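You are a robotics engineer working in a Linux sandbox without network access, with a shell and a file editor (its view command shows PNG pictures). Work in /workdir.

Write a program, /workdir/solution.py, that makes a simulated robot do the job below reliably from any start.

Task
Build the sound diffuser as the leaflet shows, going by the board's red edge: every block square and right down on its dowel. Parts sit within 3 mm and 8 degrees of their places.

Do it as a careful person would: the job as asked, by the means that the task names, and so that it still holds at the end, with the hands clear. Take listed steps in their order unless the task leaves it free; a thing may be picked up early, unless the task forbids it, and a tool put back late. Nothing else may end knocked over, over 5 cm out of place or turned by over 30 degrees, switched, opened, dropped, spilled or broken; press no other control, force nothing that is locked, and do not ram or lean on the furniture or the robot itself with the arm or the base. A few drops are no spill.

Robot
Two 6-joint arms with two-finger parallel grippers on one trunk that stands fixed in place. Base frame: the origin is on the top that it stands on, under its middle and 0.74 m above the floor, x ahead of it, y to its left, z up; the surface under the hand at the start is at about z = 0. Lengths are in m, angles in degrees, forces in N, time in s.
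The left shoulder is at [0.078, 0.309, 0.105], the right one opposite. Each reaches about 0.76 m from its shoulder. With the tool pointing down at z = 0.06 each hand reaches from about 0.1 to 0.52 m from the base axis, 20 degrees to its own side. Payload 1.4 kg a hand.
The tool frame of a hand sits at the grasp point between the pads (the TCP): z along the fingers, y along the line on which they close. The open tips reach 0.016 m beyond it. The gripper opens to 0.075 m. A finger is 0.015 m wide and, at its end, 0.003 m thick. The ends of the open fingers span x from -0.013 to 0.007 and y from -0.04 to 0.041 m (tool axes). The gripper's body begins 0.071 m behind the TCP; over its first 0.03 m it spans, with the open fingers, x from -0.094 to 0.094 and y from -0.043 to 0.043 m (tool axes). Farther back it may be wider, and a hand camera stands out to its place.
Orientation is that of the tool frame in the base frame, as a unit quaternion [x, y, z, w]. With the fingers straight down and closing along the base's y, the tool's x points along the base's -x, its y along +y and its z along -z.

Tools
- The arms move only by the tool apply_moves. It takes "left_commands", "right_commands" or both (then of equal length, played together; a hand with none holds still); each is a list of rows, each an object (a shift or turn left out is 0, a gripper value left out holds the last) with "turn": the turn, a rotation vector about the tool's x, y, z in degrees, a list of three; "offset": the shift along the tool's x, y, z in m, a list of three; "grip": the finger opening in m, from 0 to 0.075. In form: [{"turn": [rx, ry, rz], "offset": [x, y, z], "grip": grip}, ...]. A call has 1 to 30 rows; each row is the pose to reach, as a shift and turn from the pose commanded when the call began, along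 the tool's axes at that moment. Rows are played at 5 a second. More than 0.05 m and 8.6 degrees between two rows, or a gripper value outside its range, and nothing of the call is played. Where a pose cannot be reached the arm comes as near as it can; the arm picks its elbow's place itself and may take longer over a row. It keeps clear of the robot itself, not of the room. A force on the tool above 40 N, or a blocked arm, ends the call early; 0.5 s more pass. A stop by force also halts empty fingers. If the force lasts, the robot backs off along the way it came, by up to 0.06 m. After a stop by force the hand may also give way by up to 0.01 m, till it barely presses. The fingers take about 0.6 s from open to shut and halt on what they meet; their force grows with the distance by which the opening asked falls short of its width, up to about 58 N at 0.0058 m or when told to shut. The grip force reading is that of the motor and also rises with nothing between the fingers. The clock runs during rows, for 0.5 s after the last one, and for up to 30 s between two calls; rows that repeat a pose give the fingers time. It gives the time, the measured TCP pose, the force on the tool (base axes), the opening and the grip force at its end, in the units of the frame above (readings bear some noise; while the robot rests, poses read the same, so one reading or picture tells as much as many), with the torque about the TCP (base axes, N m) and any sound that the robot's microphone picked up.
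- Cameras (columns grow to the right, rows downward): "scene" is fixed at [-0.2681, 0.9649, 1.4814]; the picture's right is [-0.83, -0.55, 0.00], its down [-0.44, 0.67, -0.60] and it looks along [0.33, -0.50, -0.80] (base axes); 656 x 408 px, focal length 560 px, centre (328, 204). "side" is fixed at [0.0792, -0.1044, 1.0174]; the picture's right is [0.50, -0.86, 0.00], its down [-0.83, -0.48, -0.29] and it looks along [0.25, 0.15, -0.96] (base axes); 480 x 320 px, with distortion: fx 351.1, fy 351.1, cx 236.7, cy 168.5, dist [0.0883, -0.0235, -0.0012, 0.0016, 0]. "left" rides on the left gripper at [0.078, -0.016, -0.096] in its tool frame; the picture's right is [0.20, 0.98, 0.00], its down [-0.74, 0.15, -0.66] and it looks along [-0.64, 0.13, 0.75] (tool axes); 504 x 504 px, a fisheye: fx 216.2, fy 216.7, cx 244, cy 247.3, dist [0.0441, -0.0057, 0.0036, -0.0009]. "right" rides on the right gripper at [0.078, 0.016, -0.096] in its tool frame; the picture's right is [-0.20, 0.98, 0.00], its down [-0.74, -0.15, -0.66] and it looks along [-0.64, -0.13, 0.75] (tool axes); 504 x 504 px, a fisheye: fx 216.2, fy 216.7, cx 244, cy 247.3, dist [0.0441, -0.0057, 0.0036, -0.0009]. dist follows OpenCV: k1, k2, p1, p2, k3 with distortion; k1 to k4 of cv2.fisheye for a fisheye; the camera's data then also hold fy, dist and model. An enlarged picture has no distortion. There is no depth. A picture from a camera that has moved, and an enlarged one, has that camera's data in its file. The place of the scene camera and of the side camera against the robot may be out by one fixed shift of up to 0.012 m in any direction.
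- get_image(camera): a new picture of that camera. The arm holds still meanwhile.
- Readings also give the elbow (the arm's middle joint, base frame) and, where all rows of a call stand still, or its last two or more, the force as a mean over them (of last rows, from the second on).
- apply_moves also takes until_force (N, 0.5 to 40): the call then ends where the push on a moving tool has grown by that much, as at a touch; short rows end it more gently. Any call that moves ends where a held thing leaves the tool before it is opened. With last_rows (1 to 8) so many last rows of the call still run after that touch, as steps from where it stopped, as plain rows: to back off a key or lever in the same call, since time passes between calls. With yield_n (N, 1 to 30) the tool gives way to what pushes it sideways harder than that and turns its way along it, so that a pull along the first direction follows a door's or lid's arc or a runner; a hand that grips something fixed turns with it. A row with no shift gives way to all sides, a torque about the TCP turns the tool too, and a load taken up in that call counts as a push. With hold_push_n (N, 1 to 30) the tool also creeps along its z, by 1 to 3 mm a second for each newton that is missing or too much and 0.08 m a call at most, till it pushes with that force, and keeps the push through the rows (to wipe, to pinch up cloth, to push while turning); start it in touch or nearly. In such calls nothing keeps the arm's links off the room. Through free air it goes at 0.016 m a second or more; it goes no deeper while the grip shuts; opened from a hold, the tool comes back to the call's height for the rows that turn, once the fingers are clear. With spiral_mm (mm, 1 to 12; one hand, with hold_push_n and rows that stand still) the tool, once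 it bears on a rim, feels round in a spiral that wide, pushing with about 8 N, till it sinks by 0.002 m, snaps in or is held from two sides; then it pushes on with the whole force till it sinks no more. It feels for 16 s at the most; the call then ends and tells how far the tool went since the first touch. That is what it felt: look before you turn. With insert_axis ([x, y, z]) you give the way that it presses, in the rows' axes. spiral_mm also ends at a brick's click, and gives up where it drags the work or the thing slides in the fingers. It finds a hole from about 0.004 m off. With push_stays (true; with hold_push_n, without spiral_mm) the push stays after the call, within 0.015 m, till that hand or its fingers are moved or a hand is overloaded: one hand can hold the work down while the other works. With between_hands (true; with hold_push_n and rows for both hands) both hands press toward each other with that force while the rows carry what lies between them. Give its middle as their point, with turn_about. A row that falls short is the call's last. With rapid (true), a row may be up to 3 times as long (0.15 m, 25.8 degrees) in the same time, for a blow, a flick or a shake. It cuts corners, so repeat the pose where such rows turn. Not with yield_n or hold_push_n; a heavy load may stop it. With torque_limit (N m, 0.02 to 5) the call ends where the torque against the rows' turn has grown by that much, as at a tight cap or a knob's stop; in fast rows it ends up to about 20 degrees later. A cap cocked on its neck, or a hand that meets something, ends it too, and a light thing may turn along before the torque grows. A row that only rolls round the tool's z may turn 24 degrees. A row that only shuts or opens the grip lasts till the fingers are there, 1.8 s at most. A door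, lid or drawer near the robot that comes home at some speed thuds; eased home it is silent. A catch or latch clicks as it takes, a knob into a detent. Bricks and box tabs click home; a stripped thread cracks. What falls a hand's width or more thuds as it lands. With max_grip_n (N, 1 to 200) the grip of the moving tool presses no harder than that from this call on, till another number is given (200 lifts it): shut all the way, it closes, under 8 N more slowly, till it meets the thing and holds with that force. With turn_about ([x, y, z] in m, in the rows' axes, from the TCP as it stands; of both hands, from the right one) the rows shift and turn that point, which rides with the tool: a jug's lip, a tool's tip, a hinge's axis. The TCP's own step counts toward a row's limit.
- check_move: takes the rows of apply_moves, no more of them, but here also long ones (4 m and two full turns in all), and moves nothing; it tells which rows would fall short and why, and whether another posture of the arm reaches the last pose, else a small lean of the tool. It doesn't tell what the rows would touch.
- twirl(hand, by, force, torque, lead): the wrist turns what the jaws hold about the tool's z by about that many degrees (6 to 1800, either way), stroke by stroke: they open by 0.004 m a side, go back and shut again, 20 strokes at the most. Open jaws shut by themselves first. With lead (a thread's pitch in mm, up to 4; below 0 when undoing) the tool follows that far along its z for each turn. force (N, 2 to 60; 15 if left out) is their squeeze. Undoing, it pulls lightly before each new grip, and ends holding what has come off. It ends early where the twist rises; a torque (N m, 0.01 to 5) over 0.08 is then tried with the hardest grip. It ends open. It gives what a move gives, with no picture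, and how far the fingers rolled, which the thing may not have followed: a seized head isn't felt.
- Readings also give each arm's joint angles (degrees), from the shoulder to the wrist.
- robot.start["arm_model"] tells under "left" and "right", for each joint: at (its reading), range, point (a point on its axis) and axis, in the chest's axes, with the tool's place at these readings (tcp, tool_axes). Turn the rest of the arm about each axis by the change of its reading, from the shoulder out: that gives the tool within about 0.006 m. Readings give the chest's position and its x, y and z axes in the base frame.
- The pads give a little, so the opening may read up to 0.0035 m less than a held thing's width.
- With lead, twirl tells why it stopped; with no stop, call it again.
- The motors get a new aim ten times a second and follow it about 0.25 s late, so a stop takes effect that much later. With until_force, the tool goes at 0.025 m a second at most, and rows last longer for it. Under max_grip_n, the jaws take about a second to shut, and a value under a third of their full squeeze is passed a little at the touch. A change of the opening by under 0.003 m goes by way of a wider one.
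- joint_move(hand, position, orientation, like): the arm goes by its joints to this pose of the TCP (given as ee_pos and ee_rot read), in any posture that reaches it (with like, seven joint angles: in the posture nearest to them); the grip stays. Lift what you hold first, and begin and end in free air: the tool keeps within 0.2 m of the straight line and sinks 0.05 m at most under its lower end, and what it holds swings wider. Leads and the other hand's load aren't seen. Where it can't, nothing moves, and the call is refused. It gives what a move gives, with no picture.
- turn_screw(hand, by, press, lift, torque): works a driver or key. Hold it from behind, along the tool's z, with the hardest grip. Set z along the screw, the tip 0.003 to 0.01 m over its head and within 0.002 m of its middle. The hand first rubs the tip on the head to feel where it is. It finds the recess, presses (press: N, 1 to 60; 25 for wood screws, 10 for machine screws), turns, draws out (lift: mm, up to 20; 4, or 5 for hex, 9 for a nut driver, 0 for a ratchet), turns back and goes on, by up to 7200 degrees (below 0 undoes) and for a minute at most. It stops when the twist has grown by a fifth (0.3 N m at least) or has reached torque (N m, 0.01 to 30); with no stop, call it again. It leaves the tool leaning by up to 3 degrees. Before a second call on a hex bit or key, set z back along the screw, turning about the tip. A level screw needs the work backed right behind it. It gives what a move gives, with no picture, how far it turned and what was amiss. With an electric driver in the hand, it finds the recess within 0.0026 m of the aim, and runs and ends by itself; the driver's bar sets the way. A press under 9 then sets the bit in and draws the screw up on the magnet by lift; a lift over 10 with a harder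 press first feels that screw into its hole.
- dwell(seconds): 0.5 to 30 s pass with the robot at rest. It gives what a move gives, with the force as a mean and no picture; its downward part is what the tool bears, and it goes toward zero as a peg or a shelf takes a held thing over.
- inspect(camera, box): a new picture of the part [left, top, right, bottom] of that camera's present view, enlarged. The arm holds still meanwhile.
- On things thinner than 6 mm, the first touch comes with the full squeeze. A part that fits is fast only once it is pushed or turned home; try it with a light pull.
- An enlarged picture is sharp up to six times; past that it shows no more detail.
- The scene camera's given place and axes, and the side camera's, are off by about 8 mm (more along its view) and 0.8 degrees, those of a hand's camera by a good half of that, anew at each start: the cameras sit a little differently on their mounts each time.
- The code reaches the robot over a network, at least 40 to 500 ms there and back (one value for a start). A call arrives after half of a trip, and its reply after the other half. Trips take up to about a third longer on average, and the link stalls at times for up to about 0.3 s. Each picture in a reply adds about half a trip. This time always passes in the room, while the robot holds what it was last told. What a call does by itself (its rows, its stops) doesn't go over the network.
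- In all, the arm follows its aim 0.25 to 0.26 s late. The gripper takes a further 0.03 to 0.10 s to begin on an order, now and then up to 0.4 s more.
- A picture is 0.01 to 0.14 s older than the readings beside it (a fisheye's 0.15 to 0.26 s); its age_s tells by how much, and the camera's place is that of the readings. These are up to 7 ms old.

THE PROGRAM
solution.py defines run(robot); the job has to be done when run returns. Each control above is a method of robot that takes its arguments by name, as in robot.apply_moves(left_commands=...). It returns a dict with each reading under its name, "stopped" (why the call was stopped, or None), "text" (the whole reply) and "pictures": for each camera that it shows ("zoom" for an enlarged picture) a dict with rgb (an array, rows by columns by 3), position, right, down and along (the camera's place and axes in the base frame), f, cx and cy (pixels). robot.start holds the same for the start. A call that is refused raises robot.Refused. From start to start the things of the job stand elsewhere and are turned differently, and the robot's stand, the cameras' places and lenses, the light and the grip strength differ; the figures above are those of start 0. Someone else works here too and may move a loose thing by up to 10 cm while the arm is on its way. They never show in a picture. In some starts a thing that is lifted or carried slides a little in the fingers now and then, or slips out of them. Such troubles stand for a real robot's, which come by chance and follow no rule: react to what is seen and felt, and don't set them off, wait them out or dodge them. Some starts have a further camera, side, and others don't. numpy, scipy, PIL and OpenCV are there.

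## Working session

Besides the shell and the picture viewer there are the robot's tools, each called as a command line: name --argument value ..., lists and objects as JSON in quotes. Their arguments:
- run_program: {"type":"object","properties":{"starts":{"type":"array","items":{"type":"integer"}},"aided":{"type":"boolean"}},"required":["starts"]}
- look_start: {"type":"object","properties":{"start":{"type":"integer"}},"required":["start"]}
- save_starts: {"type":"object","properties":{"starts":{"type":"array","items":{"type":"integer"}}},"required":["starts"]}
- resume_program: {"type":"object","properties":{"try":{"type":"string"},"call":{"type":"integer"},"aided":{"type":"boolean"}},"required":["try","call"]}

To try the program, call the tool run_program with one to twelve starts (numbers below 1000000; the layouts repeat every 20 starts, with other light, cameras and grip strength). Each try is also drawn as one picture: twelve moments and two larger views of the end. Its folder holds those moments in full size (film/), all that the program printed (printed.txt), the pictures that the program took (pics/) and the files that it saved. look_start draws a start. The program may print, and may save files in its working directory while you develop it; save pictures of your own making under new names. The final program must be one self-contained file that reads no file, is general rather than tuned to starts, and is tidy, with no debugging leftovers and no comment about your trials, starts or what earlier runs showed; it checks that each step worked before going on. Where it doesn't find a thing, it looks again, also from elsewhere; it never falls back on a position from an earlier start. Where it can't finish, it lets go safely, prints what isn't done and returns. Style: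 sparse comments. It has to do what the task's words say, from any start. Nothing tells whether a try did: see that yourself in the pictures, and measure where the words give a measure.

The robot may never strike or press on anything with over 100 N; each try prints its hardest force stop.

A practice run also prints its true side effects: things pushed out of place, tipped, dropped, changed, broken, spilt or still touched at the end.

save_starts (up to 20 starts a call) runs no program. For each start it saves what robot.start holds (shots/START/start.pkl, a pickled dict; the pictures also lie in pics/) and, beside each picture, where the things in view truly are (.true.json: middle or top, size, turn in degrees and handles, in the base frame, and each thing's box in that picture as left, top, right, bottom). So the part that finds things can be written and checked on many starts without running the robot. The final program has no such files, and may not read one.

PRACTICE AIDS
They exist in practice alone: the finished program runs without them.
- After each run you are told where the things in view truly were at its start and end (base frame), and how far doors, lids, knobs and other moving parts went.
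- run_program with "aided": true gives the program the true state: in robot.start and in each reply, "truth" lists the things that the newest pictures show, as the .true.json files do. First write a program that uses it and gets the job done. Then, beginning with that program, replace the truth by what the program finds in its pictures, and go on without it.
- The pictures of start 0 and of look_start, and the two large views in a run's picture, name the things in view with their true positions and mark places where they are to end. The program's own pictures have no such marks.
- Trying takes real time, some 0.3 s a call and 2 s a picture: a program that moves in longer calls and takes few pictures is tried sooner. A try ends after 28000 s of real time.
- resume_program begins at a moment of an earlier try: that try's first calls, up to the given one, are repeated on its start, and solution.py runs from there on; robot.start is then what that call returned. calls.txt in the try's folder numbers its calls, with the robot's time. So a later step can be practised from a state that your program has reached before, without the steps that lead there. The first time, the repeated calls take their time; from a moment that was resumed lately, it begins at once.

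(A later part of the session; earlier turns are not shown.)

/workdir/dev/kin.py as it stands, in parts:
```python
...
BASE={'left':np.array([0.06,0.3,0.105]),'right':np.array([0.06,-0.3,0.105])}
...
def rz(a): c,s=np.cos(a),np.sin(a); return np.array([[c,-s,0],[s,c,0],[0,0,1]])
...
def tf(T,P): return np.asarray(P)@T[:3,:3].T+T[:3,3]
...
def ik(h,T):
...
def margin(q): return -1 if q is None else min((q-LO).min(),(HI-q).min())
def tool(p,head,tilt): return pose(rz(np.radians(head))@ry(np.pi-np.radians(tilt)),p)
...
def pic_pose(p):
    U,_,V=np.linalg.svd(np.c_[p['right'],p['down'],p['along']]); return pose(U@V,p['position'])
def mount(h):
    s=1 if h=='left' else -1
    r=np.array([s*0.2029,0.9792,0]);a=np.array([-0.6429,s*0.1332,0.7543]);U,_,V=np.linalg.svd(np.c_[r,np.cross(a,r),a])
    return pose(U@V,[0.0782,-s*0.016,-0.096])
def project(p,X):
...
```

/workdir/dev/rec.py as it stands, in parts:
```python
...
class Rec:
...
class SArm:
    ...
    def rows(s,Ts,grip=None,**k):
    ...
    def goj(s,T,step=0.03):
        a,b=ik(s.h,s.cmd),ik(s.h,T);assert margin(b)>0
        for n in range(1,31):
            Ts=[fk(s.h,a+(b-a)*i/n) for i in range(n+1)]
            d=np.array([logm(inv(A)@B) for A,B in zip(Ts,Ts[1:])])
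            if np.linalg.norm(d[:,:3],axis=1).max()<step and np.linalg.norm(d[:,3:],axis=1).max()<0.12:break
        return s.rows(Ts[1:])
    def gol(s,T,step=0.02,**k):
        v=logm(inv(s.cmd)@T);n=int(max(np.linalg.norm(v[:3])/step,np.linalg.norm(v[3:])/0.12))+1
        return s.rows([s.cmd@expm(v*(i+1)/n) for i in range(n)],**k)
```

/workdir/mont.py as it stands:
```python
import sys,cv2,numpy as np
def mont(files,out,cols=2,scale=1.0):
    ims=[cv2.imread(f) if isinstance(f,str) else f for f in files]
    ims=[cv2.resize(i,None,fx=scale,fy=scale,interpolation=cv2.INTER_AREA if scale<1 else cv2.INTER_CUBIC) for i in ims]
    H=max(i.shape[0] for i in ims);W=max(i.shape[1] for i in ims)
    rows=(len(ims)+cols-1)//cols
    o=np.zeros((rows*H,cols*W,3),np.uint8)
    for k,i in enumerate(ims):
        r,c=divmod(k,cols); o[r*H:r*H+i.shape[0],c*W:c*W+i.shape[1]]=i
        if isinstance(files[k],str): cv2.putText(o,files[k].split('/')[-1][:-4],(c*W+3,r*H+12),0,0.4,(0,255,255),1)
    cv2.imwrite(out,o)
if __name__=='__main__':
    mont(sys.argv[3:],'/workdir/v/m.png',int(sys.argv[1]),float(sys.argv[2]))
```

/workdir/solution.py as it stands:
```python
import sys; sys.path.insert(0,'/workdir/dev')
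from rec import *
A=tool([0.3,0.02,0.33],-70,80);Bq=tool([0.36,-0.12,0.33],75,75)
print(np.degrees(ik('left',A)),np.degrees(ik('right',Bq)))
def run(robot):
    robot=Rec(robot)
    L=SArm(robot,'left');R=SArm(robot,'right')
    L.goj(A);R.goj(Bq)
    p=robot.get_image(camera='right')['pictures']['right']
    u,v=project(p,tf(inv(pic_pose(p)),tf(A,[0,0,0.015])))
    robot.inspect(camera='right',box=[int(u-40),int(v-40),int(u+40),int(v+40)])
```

resume_program --try "runs/004_start13" --call 38

```text
start 13: the program ran to its end; ended at 42 s after 4 calls; force stops 0; side effects: df block16 is still touched; picture: runs/006_start13/film.png
truly, at the start (base frame, m): diffuser board middle [0.243, 0.178, 0.018], turned -98.0 degrees; short diffuser block middle [0.237, 0.567, 0.019], turned -90.0 degrees; short diffuser block middle [0.242, -0.05, 0.019], turned -93.0 degrees; short diffuser block middle [0.234, 0.495, 0.019], turned -94.0 degrees; short diffuser block middle [0.242, -0.125, 0.019], turned -94.0 degrees; short diffuser block middle [0.238, 0.422, 0.019], turned -87.0 degrees; medium diffuser block middle [0.239, -0.198, 0.032], turned -92.0 degrees; medium diffuser block middle [0.307, 0.567, 0.032], turned -90.0 degrees; medium diffuser block middle [0.318, -0.052, 0.032], turned -95.0 degrees; medium diffuser block middle [0.31, 0.494, 0.032], turned -92.0 degrees; long diffuser block middle [0.316, -0.127, 0.044], turned -96.0 degrees; long diffuser block middle [0.323, 0.425, 0.044], turned -86.0 degrees; long diffuser block middle [0.32, -0.189, 0.044], turned 120.0 degrees; long diffuser block middle [0.381, 0.567, 0.044], turned -93.0 degrees; tall diffuser block middle [0.389, -0.056, 0.057], turned -89.0 degrees; tall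 diffuser block middle [0.381, 0.496, 0.057], turned -88.0 degrees
truly, at the end (base frame, m): diffuser board middle [0.243, 0.178, 0.018], turned -98.0 degrees; short diffuser block middle [0.237, 0.567, 0.019], turned -90.0 degrees; short diffuser block middle [0.242, -0.05, 0.019], turned -93.0 degrees; short diffuser block middle [0.234, 0.495, 0.019], turned -94.0 degrees; short diffuser block middle [0.242, -0.125, 0.019], turned -94.0 degrees; short diffuser block middle [0.3, 0.011, 0.321], turned -160.0 degrees; medium diffuser block middle [0.239, -0.198, 0.032], turned -92.0 degrees; medium diffuser block middle [0.307, 0.567, 0.032], turned -90.0 degrees; medium diffuser block middle [0.318, -0.052, 0.032], turned -95.0 degrees; medium diffuser block middle [0.31, 0.494, 0.032], turned -92.0 degrees; long diffuser block middle [0.316, -0.127, 0.044], turned -96.0 degrees; long diffuser block middle [0.323, 0.425, 0.044], turned -86.0 degrees; long diffuser block middle [0.32, -0.189, 0.044], turned 120.0 degrees; long diffuser block middle [0.381, 0.567, 0.044], turned -93.0 degrees; tall diffuser block middle [0.389, -0.056, 0.057], turned -89.0 degrees; tall diffuser block middle [0.381, 0.496, 0.057], turned -88.0 degrees
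[-35.53721054 -23.48875244 111.00533599  14.55489874  33.86748838
   6.79640333] [  7.8078358  -11.19768291  93.16567242  42.68536679 -62.92358239
 -31.61107313]
```

```bash
cd /workdir; python3 mont.py 2 1 $(ls runs/006_start13/pics/*.png | tail -2); cat $(ls runs/006_start13/pics/*.json | tail -1)
```

```text
{"position": [0.3141, -0.2258, 0.2773], "right": [-0.9326, 0.3065, 0.1908], "down": [0.0287, -0.4641, 0.8853], "along": [0.3599, 0.8311, 0.4241], "f": 1053.2, "cx": -217.6, "cy": 598.5, "age_s": 0.178}
```

View /workdir/v/m.png

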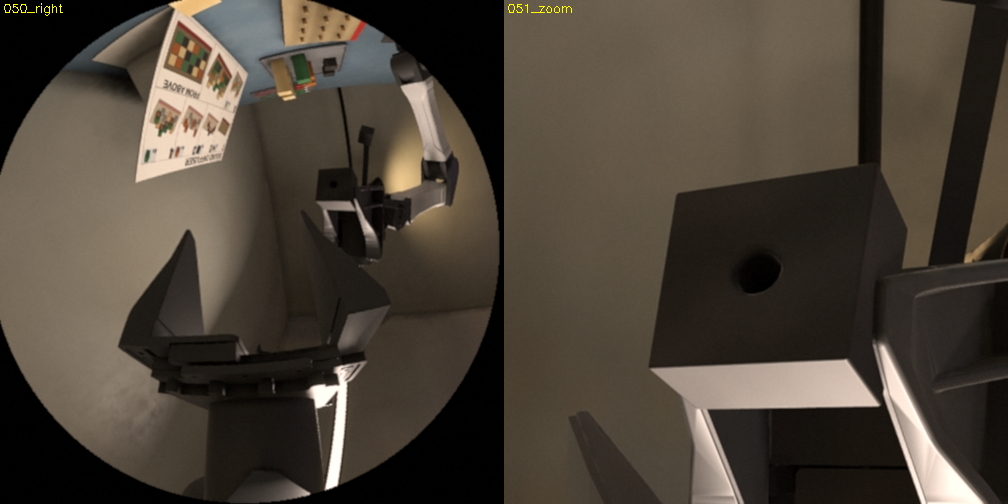

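```bash
mkdir -p /workdir/src; cd /workdir; cat > src/1_geom.py <<'E'
"""Builds the sound diffuser: reads the leaflet's plan and sets each block on its dowel, shortest first."""
import itertools

import cv2
import numpy as np
from scipy.optimize import least_squares
from scipy.spatial.transform import Rotation

DEG = np.pi / 180
SHORT, MEDIUM, LONG, TALL, RED = range(5)
WOOD = TALL
NAMES = ("short", "medium", "long", "tall")
HEIGHTS = (0.030, 0.055, 0.080, 0.105)
SIDE = 0.038
PITCH = 0.041
BOARD_HALF = np.array([0.14, 0.085, 0.009])
BOARD_TOP = 0.018
STRIP = 0.015
DOWEL_TOP = 0.035
DOWEL_RADIUS = 0.004
CELLS = {(i, j): np.array([(i - 2.5) * PITCH, (j - 1) * PITCH + 0.0065, BOARD_TOP])
         for i in range(6) for j in range(3)}

SHOULDERS = {"left": np.array([0.06, 0.3, 0.105]), "right": np.array([0.06, -0.3, 0.105])}
LINKS = (0.02, 0.264, 0.25224, 0.074)
ELBOW_BEND = 13.761 * DEG
WRIST_TO_TCP = np.array([0.044, 0.0, 0.1663])
JOINT_LOW = np.array([-140, -60, 10, -88, -88, -118]) * DEG
JOINT_HIGH = np.array([140, 118, 165, 88, 88, 118]) * DEG


# ---------------------------------------------------------------- geometry

def rot_x(a):
    c, s = np.cos(a), np.sin(a)
    return np.array([[1, 0, 0], [0, c, -s], [0, s, c]])


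def rot_y(a):
    c, s = np.cos(a), np.sin(a)
    return np.array([[c, 0, s], [0, 1, 0], [-s, 0, c]])


def rot_z(a):
    c, s = np.cos(a), np.sin(a)
    return np.array([[c, -s, 0], [s, c, 0], [0, 0, 1]])


def pose(R=None, p=(0, 0, 0)):
    T = np.eye(4)
    T[:3, 3] = p
    if R is not None:
        T[:3, :3] = R
    return T


def inv(T):
    return pose(T[:3, :3].T, -T[:3, :3].T @ T[:3, 3])


def apply(T, points):
    return np.asarray(points) @ T[:3, :3].T + T[:3, 3]


def from_twist(v):
    return pose(cv2.Rodrigues(np.array(v[3:], float))[0], v[:3])


def to_twist(T):
    return np.r_[T[:3, 3], Rotation.from_matrix(T[:3, :3]).as_rotvec()]


def blend(A, B, t):
    return A @ from_twist(to_twist(inv(A) @ B) * t)


def raised(T, dz):
    return pose(p=(0, 0, dz)) @ T


def yaw_of(T):
    return np.arctan2(T[1, 0], T[0, 0])


def wrap(a, period=2 * np.pi):
    return (a + period / 2) % period - period / 2


def norm(v):
    return np.linalg.norm(v, axis=-1)


def unit(v):
    return v / (norm(v)[..., None] + 1e-12)


def spread(mm, deg):
    """Covariance of a twist from its standard deviations."""
    return np.diag(np.r_[np.ones(3) * mm * 1e-3, np.ones(3) * deg * DEG] ** 2)


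def carry_spread(T, cov):
    """Covariance of a twist about frame T, given in the frame that T stands in."""
    R, p = T[:3, :3], T[:3, 3]
    A = np.block([[R, np.cross(p, R.T).T], [np.zeros((3, 3)), R]])
    return A @ cov @ A.T


def tool_pose(p, heading, tilt):
    """Fingers down, leaning by tilt toward heading, closing across the heading."""
    return pose(rot_z(heading) @ rot_y(np.pi - tilt), p)


def heading_of(T):
    return np.arctan2(-T[0, 1], T[1, 1])


def tilt_of(T):
    return np.arctan2(-T[2, 0], -T[2, 2])


def forward(hand, q):
    a, b = q[1] + q[2] - ELBOW_BEND, q[1] + q[2] + q[3]
    r = LINKS[0] + LINKS[1] * np.sin(q[1]) + LINKS[2] * np.sin(a) + LINKS[3] * np.sin(b)
    z = LINKS[1] * np.cos(q[1]) + LINKS[2] * np.cos(a) + LINKS[3] * np.cos(b)
    R = rot_z(q[0]) @ rot_y(b) @ rot_x(q[4]) @ rot_z(q[5])
    return pose(R, SHOULDERS[hand] + [r * np.cos(q[0]), r * np.sin(q[0]), z] + R @ WRIST_TO_TCP)


def inverse(hand, T):
    """Joint angles for a tool pose; beyond reach the elbow comes out past its limit."""
    R = T[:3, :3]
    w = T[:3, 3] - R @ WRIST_TO_TCP - SHOULDERS[hand]
    q0 = np.arctan2(w[1], w[0])
    M = rot_z(-q0) @ R
    pitch = np.arctan2(M[0, 2], M[2, 2]) % (2 * np.pi)
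    r = np.hypot(w[0], w[1]) - LINKS[0] - LINKS[3] * np.sin(pitch)
    z = w[2] - LINKS[3] * np.cos(pitch)
    k = (r * r + z * z - LINKS[1] ** 2 - LINKS[2] ** 2) / (2 * LINKS[1] * LINKS[2])
    bend = np.arccos(max(k, -1)) if k < 0.96 else -k
    q1 = np.arctan2(r, z) - np.arctan2(LINKS[2] * np.sin(bend), LINKS[1] + LINKS[2] * k)
    q2 = bend + ELBOW_BEND
    return np.array([q0, q1, q2, pitch - q1 - q2, np.arcsin(np.clip(-M[1, 2], -1, 1)), np.arctan2(M[1, 0], M[1, 1])])


def joint_margin(q):
    return min((q - JOINT_LOW).min(), (JOINT_HIGH - q).min())


class Box:
    def __init__(self, T, half):
        self.T, self.half = T, np.asarray(half, float)

    def distance(self, points):
        d = np.abs(apply(inv(self.T), points)) - self.half
        return norm(np.maximum(d, 0)) + np.minimum(d.max(-1), 0)

    def hides(self, eye, points, grow=0.0):
        """Whether the box lies on the way from the eye to each point."""
        M = inv(self.T)
        o = apply(M, eye)
        d = apply(M, points) - o
        d[np.abs(d) < 1e-9] = 1e-9
        a, b = (-self.half - grow - o) / d, (self.half + grow - o) / d
        near, far = np.minimum(a, b).max(-1), np.maximum(a, b).min(-1)
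        return (near < far) & (near < 1) & (far > 0)

    def corners(self):
        return apply(self.T, np.array(list(itertools.product((-1, 1), repeat=3))) * self.half)

    def top(self):
        return self.corners()[:, 2].max()

    def bottom(self):
        return self.corners()[:, 2].min()


class Block(Box):
    """Its frame is at its middle, with the hole at the -z end."""

    def __init__(self, kind, T):
        super().__init__(T, (SIDE / 2, SIDE / 2, HEIGHTS[kind] / 2))
        self.kind = kind
        self.cell = None
        self.failures = 0

    def upright(self):
        return self.T[2, 2] > 0.99


E
cat > dev/collect.py <<'E'
import sys; sys.path.insert(0,'/workdir/dev')
from rec import *
def run(robot):
    robot=Rec(robot); t=[t for t in robot.start['truth'] if 'board' in t['name']][0];B=np.array(t['centre']);BT=pose(rz(np.radians(t['yaw'])),B)
    L=SArm(robot,'left');R=SArm(robot,'right')
    def ring(a,az,r,z,tilt): return tool(BASE[a.h]*[1,1,0]+[r*np.cos(np.radians(az)),r*np.sin(np.radians(az)),z],az,tilt)
    for a,az in ((L,30),(R,-15)):
        p=a.cmd[:3,3]; a.gol(tool([p[0],p[1],0.175],0,14)); a.goj(ring(a,az,0.2,0.23,28))
    rng=np.random.default_rng(1)
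    P=tf(BT,[[x,y,0] for x in(-.14,-.07,0,.07,.14) for y in(-.085,0,.085)])
    for a,azs,park in ((L,(80,45,10,-25,-60),30),(R,(-10,20,50,80),-15)):
        def snap(T):
            a.goj(T);a.rows([T]);return robot.get_image(camera=a.h)
        for az in azs: snap(ring(a,az,0.2,0.23,28))
        if a is L:
            Q=B+[0.2,-0.05,0.06];az=np.degrees(np.arctan2(Q[1]-.3,Q[0]-.06))
            p=snap(ring(a,az,0.25,0.25,50))['pictures']['left'];u,v=project(p,tf(inv(pic_pose(p)),Q))
            robot.inspect(camera='left',box=[int(u-110),int(v-70),int(u+110),int(v+70)])
        for az in azs[::-1][1:]: snap(ring(a,az+(-17 if a is L else 15),0.33,0.27,35))
        C=[]
        for _ in range(3000):
            T=ring(a,rng.uniform(-85,85),rng.uniform(.15,.5),rng.uniform(.17,.3),rng.uniform(8,42));T=pose(rz(rng.uniform(-.9,.9))@T[:3,:3],T[:3,3]);q=ik(a.h,T)
            if margin(q)<0.05 or T[0,3]>B[0]+0.11 or T[0,3]<0.14: continue
            X=tf(inv(T@mount(a.h)),P);X/=np.linalg.norm(X,axis=1,keepdims=True)
            if ((X[:,2]>0.5)&(X[:,1]<-0.12)).mean()>0.85 and np.linalg.norm(T[:3,3]-B)<0.33: C.append((q,T))
        Q=np.array([c[0] for c in C]);pick=[0]
        for _ in range(6): pick.append(np.linalg.norm(Q[:,None]-Q[pick],axis=2).min(1).argmax())
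        for i in sorted(pick[1:],key=lambda i:Q[i,0]): snap(C[i][1])
        a.goj(ring(a,park,0.2,0.23,28))
    robot.get_image(camera='scene')
E
cp dev/collect.py solution.py
```

```text
(no output)
```

run_program --starts '[0,3,8]' --aided true

```text
start 0: the program ran to its end; ended at 111 s after 95 calls; force stops 0; side effects: none; picture: runs/007_start0/film.png
truly, at the start (base frame, m): diffuser board middle [0.317, 0.164, 0.018], turned -93.0 degrees; short diffuser block middle [0.299, 0.539, 0.019], turned 174.0 degrees; short diffuser block middle [0.292, -0.077, 0.019], turned -92.0 degrees; short diffuser block middle [0.284, 0.445, 0.019], turned -94.0 degrees; short diffuser block middle [0.294, -0.153, 0.019], turned -93.0 degrees; short diffuser block middle [0.288, 0.372, 0.019], turned -87.0 degrees; medium diffuser block middle [0.292, -0.226, 0.032], turned -91.0 degrees; medium diffuser block middle [0.357, 0.517, 0.032], turned -90.0 degrees; medium diffuser block middle [0.358, -0.084, 0.032], turned -166.0 degrees; medium diffuser block middle [0.36, 0.444, 0.032], turned -92.0 degrees; long diffuser block middle [0.368, -0.154, 0.044], turned -95.0 degrees; long diffuser block middle [0.357, 0.371, 0.044], turned -90.0 degrees; long diffuser block middle [0.378, -0.248, 0.044], turned 80.0 degrees; long diffuser block middle [0.431, 0.517, 0.044], turned -93.0 degrees; tall diffuser block middle [0.44, -0.081, 0.057], turned -88.0 degrees; tall diffuser block middle [0.431, 0.446, 0.057], turned -88.0 degrees
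truly, at the end (base frame, m): diffuser board middle [0.317, 0.164, 0.018], turned -93.0 degrees; short diffuser block middle [0.299, 0.539, 0.019], turned 174.0 degrees; short diffuser block middle [0.292, -0.077, 0.019], turned -92.0 degrees; short diffuser block middle [0.284, 0.445, 0.019], turned -94.0 degrees; short diffuser block middle [0.294, -0.153, 0.019], turned -93.0 degrees; short diffuser block middle [0.288, 0.372, 0.019], turned -87.0 degrees; medium diffuser block middle [0.292, -0.226, 0.032], turned -91.0 degrees; medium diffuser block middle [0.357, 0.517, 0.032], turned -90.0 degrees; medium diffuser block middle [0.358, -0.084, 0.032], turned -166.0 degrees; medium diffuser block middle [0.36, 0.444, 0.032], turned -92.0 degrees; long diffuser block middle [0.368, -0.154, 0.044], turned -95.0 degrees; long diffuser block middle [0.357, 0.371, 0.044], turned -90.0 degrees; long diffuser block middle [0.378, -0.248, 0.044], turned 80.0 degrees; long diffuser block middle [0.431, 0.517, 0.044], turned -93.0 degrees; tall diffuser block middle [0.44, -0.081, 0.057], turned -88.0 degrees; tall diffuser block middle [0.431, 0.446, 0.057], turned -88.0 degrees

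start 3: the program ran to its end; ended at 100 s after 95 calls; force stops 0; side effects: none; picture: runs/007_start3/film.png
truly, at the start (base frame, m): diffuser board middle [0.359, 0.133, 0.018], turned 82.0 degrees; short diffuser block middle [0.287, 0.517, 0.019], turned -90.0 degrees; short diffuser block middle [0.283, -0.119, 0.019], turned -88.0 degrees; short diffuser block middle [0.284, 0.445, 0.019], turned -94.0 degrees; short diffuser block middle [0.289, -0.194, 0.019], turned -89.0 degrees; short diffuser block middle [0.288, 0.372, 0.019], turned -87.0 degrees; medium diffuser block middle [0.291, -0.267, 0.032], turned -87.0 degrees; medium diffuser block middle [0.357, 0.517, 0.032], turned -90.0 degrees; medium diffuser block middle [0.36, -0.115, 0.032], turned -91.0 degrees; medium diffuser block middle [0.36, 0.444, 0.032], turned -92.0 degrees; long diffuser block middle [0.354, -0.181, 0.044], turned 148.0 degrees; long diffuser block middle [0.357, 0.371, 0.044], turned -90.0 degrees; long diffuser block middle [0.364, -0.262, 0.044], turned -89.0 degrees; long diffuser block middle [0.431, 0.517, 0.044], turned -93.0 degrees; tall diffuser block middle [0.431, -0.114, 0.057], turned -85.0 degrees; tall diffuser block middle [0.431, 0.446, 0.057], turned -88.0 degrees
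truly, at the end (base frame, m): diffuser board middle [0.359, 0.133, 0.018], turned 82.0 degrees; short diffuser block middle [0.287, 0.517, 0.019], turned -90.0 degrees; short diffuser block middle [0.283, -0.119, 0.019], turned -88.0 degrees; short diffuser block middle [0.284, 0.445, 0.019], turned -94.0 degrees; short diffuser block middle [0.289, -0.194, 0.019], turned -89.0 degrees; short diffuser block middle [0.288, 0.372, 0.019], turned -87.0 degrees; medium diffuser block middle [0.291, -0.267, 0.032], turned -87.0 degrees; medium diffuser block middle [0.357, 0.517, 0.032], turned -90.0 degrees; medium diffuser block middle [0.36, -0.115, 0.032], turned -91.0 degrees; medium diffuser block middle [0.36, 0.444, 0.032], turned -92.0 degrees; long diffuser block middle [0.354, -0.181, 0.044], turned 148.0 degrees; long diffuser block middle [0.357, 0.371, 0.044], turned -90.0 degrees; long diffuser block middle [0.364, -0.262, 0.044], turned -89.0 degrees; long diffuser block middle [0.431, 0.517, 0.044], turned -93.0 degrees; tall diffuser block middle [0.431, -0.114, 0.057], turned -85.0 degrees; tall diffuser block middle [0.431, 0.446, 0.057], turned -88.0 degrees

start 8: the program ran to its end; ended at 123 s after 95 calls; force stops 0; side effects: none; picture: runs/007_start8/film.png
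truly, at the start (base frame, m): diffuser board middle [0.27, 0.303, 0.018], turned -88.0 degrees; short diffuser block middle [0.237, 0.667, 0.019], turned -90.0 degrees; short diffuser block middle [0.235, 0.082, 0.019], turned -96.0 degrees; short diffuser block middle [0.234, 0.595, 0.019], turned -94.0 degrees; short diffuser block middle [0.232, 0.006, 0.019], turned -97.0 degrees; short diffuser block middle [0.238, 0.522, 0.019], turned -87.0 degrees; medium diffuser block middle [0.225, -0.066, 0.032], turned -95.0 degrees; medium diffuser block middle [0.321, 0.677, 0.032], turned -88.0 degrees; medium diffuser block middle [0.311, 0.076, 0.032], turned -98.0 degrees; medium diffuser block middle [0.31, 0.594, 0.032], turned -92.0 degrees; long diffuser block middle [0.305, 0.0, 0.044], turned -98.0 degrees; long diffuser block middle [0.307, 0.521, 0.044], turned -90.0 degrees; long diffuser block middle [0.297, -0.07, 0.044], turned -96.0 degrees; long diffuser block middle [0.381, 0.667, 0.044], turned -93.0 degrees; tall diffuser block middle [0.382, 0.068, 0.057], turned -92.0 degrees; tall diffuser block middle [0.381, 0.596, 0.057], turned -88.0 degrees
truly, at the end (base frame, m): diffuser board middle [0.27, 0.303, 0.018], turned -88.0 degrees; short diffuser block middle [0.237, 0.667, 0.019], turned -90.0 degrees; short diffuser block middle [0.235, 0.082, 0.019], turned -96.0 degrees; short diffuser block middle [0.234, 0.595, 0.019], turned -94.0 degrees; short diffuser block middle [0.232, 0.006, 0.019], turned -97.0 degrees; short diffuser block middle [0.238, 0.522, 0.019], turned -87.0 degrees; medium diffuser block middle [0.225, -0.066, 0.032], turned -95.0 degrees; medium diffuser block middle [0.321, 0.677, 0.032], turned -88.0 degrees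; medium diffuser block middle [0.311, 0.076, 0.032], turned -98.0 degrees; medium diffuser block middle [0.31, 0.594, 0.032], turned -92.0 degrees; long diffuser block middle [0.305, 0.0, 0.044], turned -98.0 degrees; long diffuser block middle [0.307, 0.521, 0.044], turned -90.0 degrees; long diffuser block middle [0.297, -0.07, 0.044], turned -96.0 degrees; long diffuser block middle [0.381, 0.667, 0.044], turned -93.0 degrees; tall diffuser block middle [0.382, 0.068, 0.057], turned -92.0 degrees; tall diffuser block middle [0.381, 0.596, 0.057], turned -88.0 degrees
```

```bash
df -h /workdir | tail -1; du -sh /workdir/runs/*
```

```text
/dev/vda        252G  1.7G   80G   3% /
7.8M	/workdir/runs/002_start13
89M	/workdir/runs/003_start13
29M	/workdir/runs/004_start13
5.7M	/workdir/runs/005_start13
6.5M	/workdir/runs/006_start13
42M	/workdir/runs/007_start0
44M	/workdir/runs/007_start3
42M	/workdir/runs/007_start8
```

```bash
cd /workdir; python3 mont.py 4 0.72 $(ls runs/007_start3/pics/*.png | sed -n '6,9p;11,14p;23,26p')
```

```text
(no output)
```

View /workdir/v/m.png

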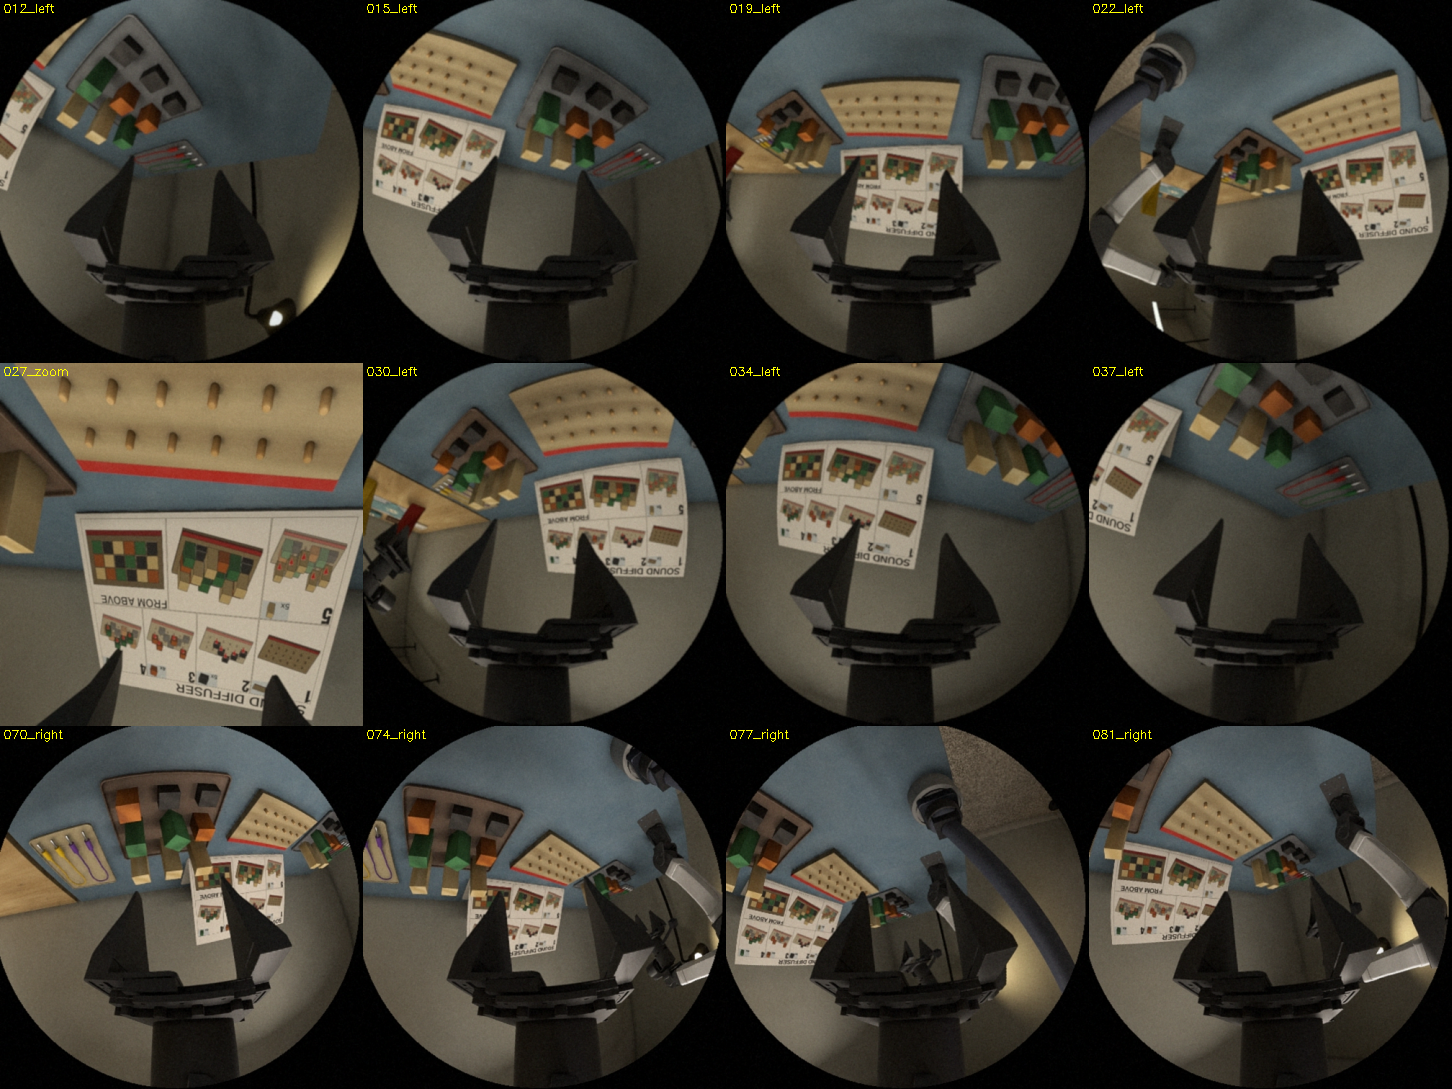

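run_program --starts '[2,11,16,18]' --aided true

```text
start 2: the program ran to its end; ended at 95 s after 95 calls; force stops 0; side effects: none; picture: runs/008_start2/film.png
truly, at the start (base frame, m): diffuser board middle [0.265, 0.16, 0.018], turned -83.0 degrees; short diffuser block middle [0.237, 0.567, 0.019], turned -90.0 degrees; short diffuser block middle [0.235, -0.075, 0.019], turned -90.0 degrees; short diffuser block middle [0.234, 0.495, 0.019], turned -94.0 degrees; short diffuser block middle [0.239, -0.151, 0.019], turned -91.0 degrees; short diffuser block middle [0.238, 0.422, 0.019], turned -87.0 degrees; medium diffuser block middle [0.239, -0.224, 0.032], turned -89.0 degrees; medium diffuser block middle [0.307, 0.567, 0.032], turned -90.0 degrees; medium diffuser block middle [0.311, -0.074, 0.032], turned -93.0 degrees; medium diffuser block middle [0.31, 0.494, 0.032], turned -92.0 degrees; long diffuser block middle [0.313, -0.149, 0.044], turned -93.0 degrees; long diffuser block middle [0.307, 0.421, 0.044], turned -90.0 degrees; long diffuser block middle [0.311, -0.221, 0.044], turned -90.0 degrees; long diffuser block middle [0.381, 0.567, 0.044], turned -93.0 degrees; tall diffuser block middle [0.383, -0.075, 0.057], turned -87.0 degrees; tall diffuser block middle [0.381, 0.496, 0.057], turned -88.0 degrees
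truly, at the end (base frame, m): diffuser board middle [0.265, 0.16, 0.018], turned -83.0 degrees; short diffuser block middle [0.237, 0.567, 0.019], turned -90.0 degrees; short diffuser block middle [0.235, -0.075, 0.019], turned -90.0 degrees; short diffuser block middle [0.234, 0.495, 0.019], turned -94.0 degrees; short diffuser block middle [0.239, -0.151, 0.019], turned -91.0 degrees; short diffuser block middle [0.238, 0.422, 0.019], turned -87.0 degrees; medium diffuser block middle [0.239, -0.224, 0.032], turned -89.0 degrees; medium diffuser block middle [0.307, 0.567, 0.032], turned -90.0 degrees; medium diffuser block middle [0.311, -0.074, 0.032], turned -93.0 degrees; medium diffuser block middle [0.31, 0.494, 0.032], turned -92.0 degrees; long diffuser block middle [0.313, -0.149, 0.044], turned -93.0 degrees; long diffuser block middle [0.307, 0.421, 0.044], turned -90.0 degrees; long diffuser block middle [0.311, -0.221, 0.044], turned -90.0 degrees; long diffuser block middle [0.381, 0.567, 0.044], turned -93.0 degrees; tall diffuser block middle [0.383, -0.075, 0.057], turned -87.0 degrees; tall diffuser block middle [0.381, 0.496, 0.057], turned -88.0 degrees

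start 11: the program ran to its end; ended at 129 s after 95 calls; force stops 0; side effects: none; picture: runs/008_start11/film.png
truly, at the start (base frame, m): diffuser board middle [0.27, 0.199, 0.018], turned -102.0 degrees; short diffuser block middle [0.269, 0.639, 0.015], turned -19.0 degrees; short diffuser block middle [0.238, -0.004, 0.019], turned -94.0 degrees; short diffuser block middle [0.234, 0.495, 0.019], turned -94.0 degrees; short diffuser block middle [0.237, -0.097, 0.019], turned -92.0 degrees; short diffuser block middle [0.238, 0.422, 0.019], turned -87.0 degrees; medium diffuser block middle [0.236, -0.169, 0.032], turned -90.0 degrees; medium diffuser block middle [0.307, 0.567, 0.032], turned -90.0 degrees; medium diffuser block middle [0.311, -0.021, 0.032], turned -93.0 degrees; medium diffuser block middle [0.31, 0.494, 0.032], turned -92.0 degrees; long diffuser block middle [0.31, -0.097, 0.044], turned -94.0 degrees; long diffuser block middle [0.307, 0.421, 0.044], turned -90.0 degrees; long diffuser block middle [0.308, -0.168, 0.044], turned -91.0 degrees; long diffuser block middle [0.381, 0.567, 0.044], turned -93.0 degrees; tall diffuser block middle [0.382, -0.023, 0.057], turned -88.0 degrees; tall diffuser block middle [0.381, 0.496, 0.057], turned -88.0 degrees
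truly, at the end (base frame, m): diffuser board middle [0.27, 0.199, 0.018], turned -102.0 degrees; short diffuser block middle [0.269, 0.639, 0.015], turned -19.0 degrees; short diffuser block middle [0.238, -0.004, 0.019], turned -94.0 degrees; short diffuser block middle [0.234, 0.495, 0.019], turned -94.0 degrees; short diffuser block middle [0.237, -0.097, 0.019], turned -92.0 degrees; short diffuser block middle [0.238, 0.422, 0.019], turned -87.0 degrees; medium diffuser block middle [0.236, -0.169, 0.032], turned -90.0 degrees; medium diffuser block middle [0.307, 0.567, 0.032], turned -90.0 degrees; medium diffuser block middle [0.311, -0.021, 0.032], turned -93.0 degrees; medium diffuser block middle [0.31, 0.494, 0.032], turned -92.0 degrees; long diffuser block middle [0.31, -0.097, 0.044], turned -94.0 degrees; long diffuser block middle [0.307, 0.421, 0.044], turned -90.0 degrees; long diffuser block middle [0.308, -0.168, 0.044], turned -91.0 degrees; long diffuser block middle [0.381, 0.567, 0.044], turned -93.0 degrees; tall diffuser block middle [0.382, -0.023, 0.057], turned -88.0 degrees; tall diffuser block middle [0.381, 0.496, 0.057], turned -88.0 degrees

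start 16: the program ran to its end; ended at 112 s after 95 calls; force stops 0; side effects: none; picture: runs/008_start16/film.png
truly, at the start (base frame, m): diffuser board middle [0.285, 0.146, 0.018], turned 163.0 degrees; short diffuser block middle [0.287, 0.517, 0.019], turned -90.0 degrees; short diffuser block middle [0.29, -0.079, 0.019], turned -93.0 degrees; short diffuser block middle [0.284, 0.445, 0.019], turned -94.0 degrees; short diffuser block middle [0.29, -0.155, 0.019], turned -94.0 degrees; short diffuser block middle [0.288, 0.372, 0.019], turned -87.0 degrees; medium diffuser block middle [0.286, -0.227, 0.032], turned -92.0 degrees; medium diffuser block middle [0.357, 0.517, 0.032], turned -90.0 degrees; medium diffuser block middle [0.367, -0.082, 0.032], turned -96.0 degrees; medium diffuser block middle [0.351, 0.451, 0.032], turned -25.0 degrees; long diffuser block middle [0.364, -0.157, 0.044], turned -96.0 degrees; long diffuser block middle [0.357, 0.371, 0.044], turned -90.0 degrees; long diffuser block middle [0.359, -0.228, 0.044], turned -93.0 degrees; long diffuser block middle [0.431, 0.517, 0.044], turned -93.0 degrees; tall diffuser block middle [0.438, -0.086, 0.057], turned -90.0 degrees; tall diffuser block middle [0.431, 0.446, 0.057], turned -88.0 degrees
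truly, at the end (base frame, m): diffuser board middle [0.285, 0.146, 0.018], turned 163.0 degrees; short diffuser block middle [0.287, 0.517, 0.019], turned -90.0 degrees; short diffuser block middle [0.29, -0.079, 0.019], turned -93.0 degrees; short diffuser block middle [0.284, 0.445, 0.019], turned -94.0 degrees; short diffuser block middle [0.29, -0.155, 0.019], turned -94.0 degrees; short diffuser block middle [0.288, 0.372, 0.019], turned -87.0 degrees; medium diffuser block middle [0.286, -0.227, 0.032], turned -92.0 degrees; medium diffuser block middle [0.357, 0.517, 0.032], turned -90.0 degrees; medium diffuser block middle [0.367, -0.082, 0.032], turned -96.0 degrees; medium diffuser block middle [0.351, 0.451, 0.032], turned -25.0 degrees; long diffuser block middle [0.364, -0.157, 0.044], turned -96.0 degrees; long diffuser block middle [0.357, 0.371, 0.044], turned -90.0 degrees; long diffuser block middle [0.359, -0.228, 0.044], turned -93.0 degrees; long diffuser block middle [0.431, 0.517, 0.044], turned -93.0 degrees; tall diffuser block middle [0.438, -0.086, 0.057], turned -90.0 degrees; tall diffuser block middle [0.431, 0.446, 0.057], turned -88.0 degrees

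start 18: the program ran to its end; ended at 109 s after 95 calls; force stops 0; side effects: none; picture: runs/008_start18/film.png
truly, at the start (base frame, m): diffuser board middle [0.21, 0.196, 0.018], turned -90.0 degrees; short diffuser block middle [0.187, 0.567, 0.019], turned -90.0 degrees; short diffuser block middle [0.181, -0.046, 0.019], turned -89.0 degrees; short diffuser block middle [0.184, 0.495, 0.019], turned -94.0 degrees; short diffuser block middle [0.186, -0.122, 0.019], turned -90.0 degrees; short diffuser block middle [0.188, 0.422, 0.019], turned -87.0 degrees; medium diffuser block middle [0.188, -0.194, 0.032], turned -88.0 degrees; medium diffuser block middle [0.257, 0.567, 0.032], turned -90.0 degrees; medium diffuser block middle [0.257, -0.043, 0.032], turned -91.0 degrees; medium diffuser block middle [0.26, 0.494, 0.032], turned -92.0 degrees; long diffuser block middle [0.243, -0.112, 0.044], turned -101.0 degrees; long diffuser block middle [0.257, 0.421, 0.044], turned -90.0 degrees; long diffuser block middle [0.26, -0.19, 0.044], turned -89.0 degrees; long diffuser block middle [0.331, 0.567, 0.044], turned -93.0 degrees; tall diffuser block middle [0.328, -0.042, 0.057], turned -85.0 degrees; tall diffuser block middle [0.331, 0.496, 0.057], turned -88.0 degrees
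truly, at the end (base frame, m): diffuser board middle [0.21, 0.196, 0.018], turned -90.0 degrees; short diffuser block middle [0.187, 0.567, 0.019], turned -90.0 degrees; short diffuser block middle [0.181, -0.046, 0.019], turned -89.0 degrees; short diffuser block middle [0.184, 0.495, 0.019], turned -94.0 degrees; short diffuser block middle [0.186, -0.122, 0.019], turned -90.0 degrees; short diffuser block middle [0.188, 0.422, 0.019], turned -87.0 degrees; medium diffuser block middle [0.188, -0.194, 0.032], turned -88.0 degrees; medium diffuser block middle [0.257, 0.567, 0.032], turned -90.0 degrees; medium diffuser block middle [0.257, -0.043, 0.032], turned -91.0 degrees; medium diffuser block middle [0.26, 0.494, 0.032], turned -92.0 degrees; long diffuser block middle [0.243, -0.112, 0.044], turned -101.0 degrees; long diffuser block middle [0.257, 0.421, 0.044], turned -90.0 degrees; long diffuser block middle [0.26, -0.19, 0.044], turned -89.0 degrees; long diffuser block middle [0.331, 0.567, 0.044], turned -93.0 degrees; tall diffuser block middle [0.328, -0.042, 0.057], turned -85.0 degrees; tall diffuser block middle [0.331, 0.496, 0.057], turned -88.0 degrees
```

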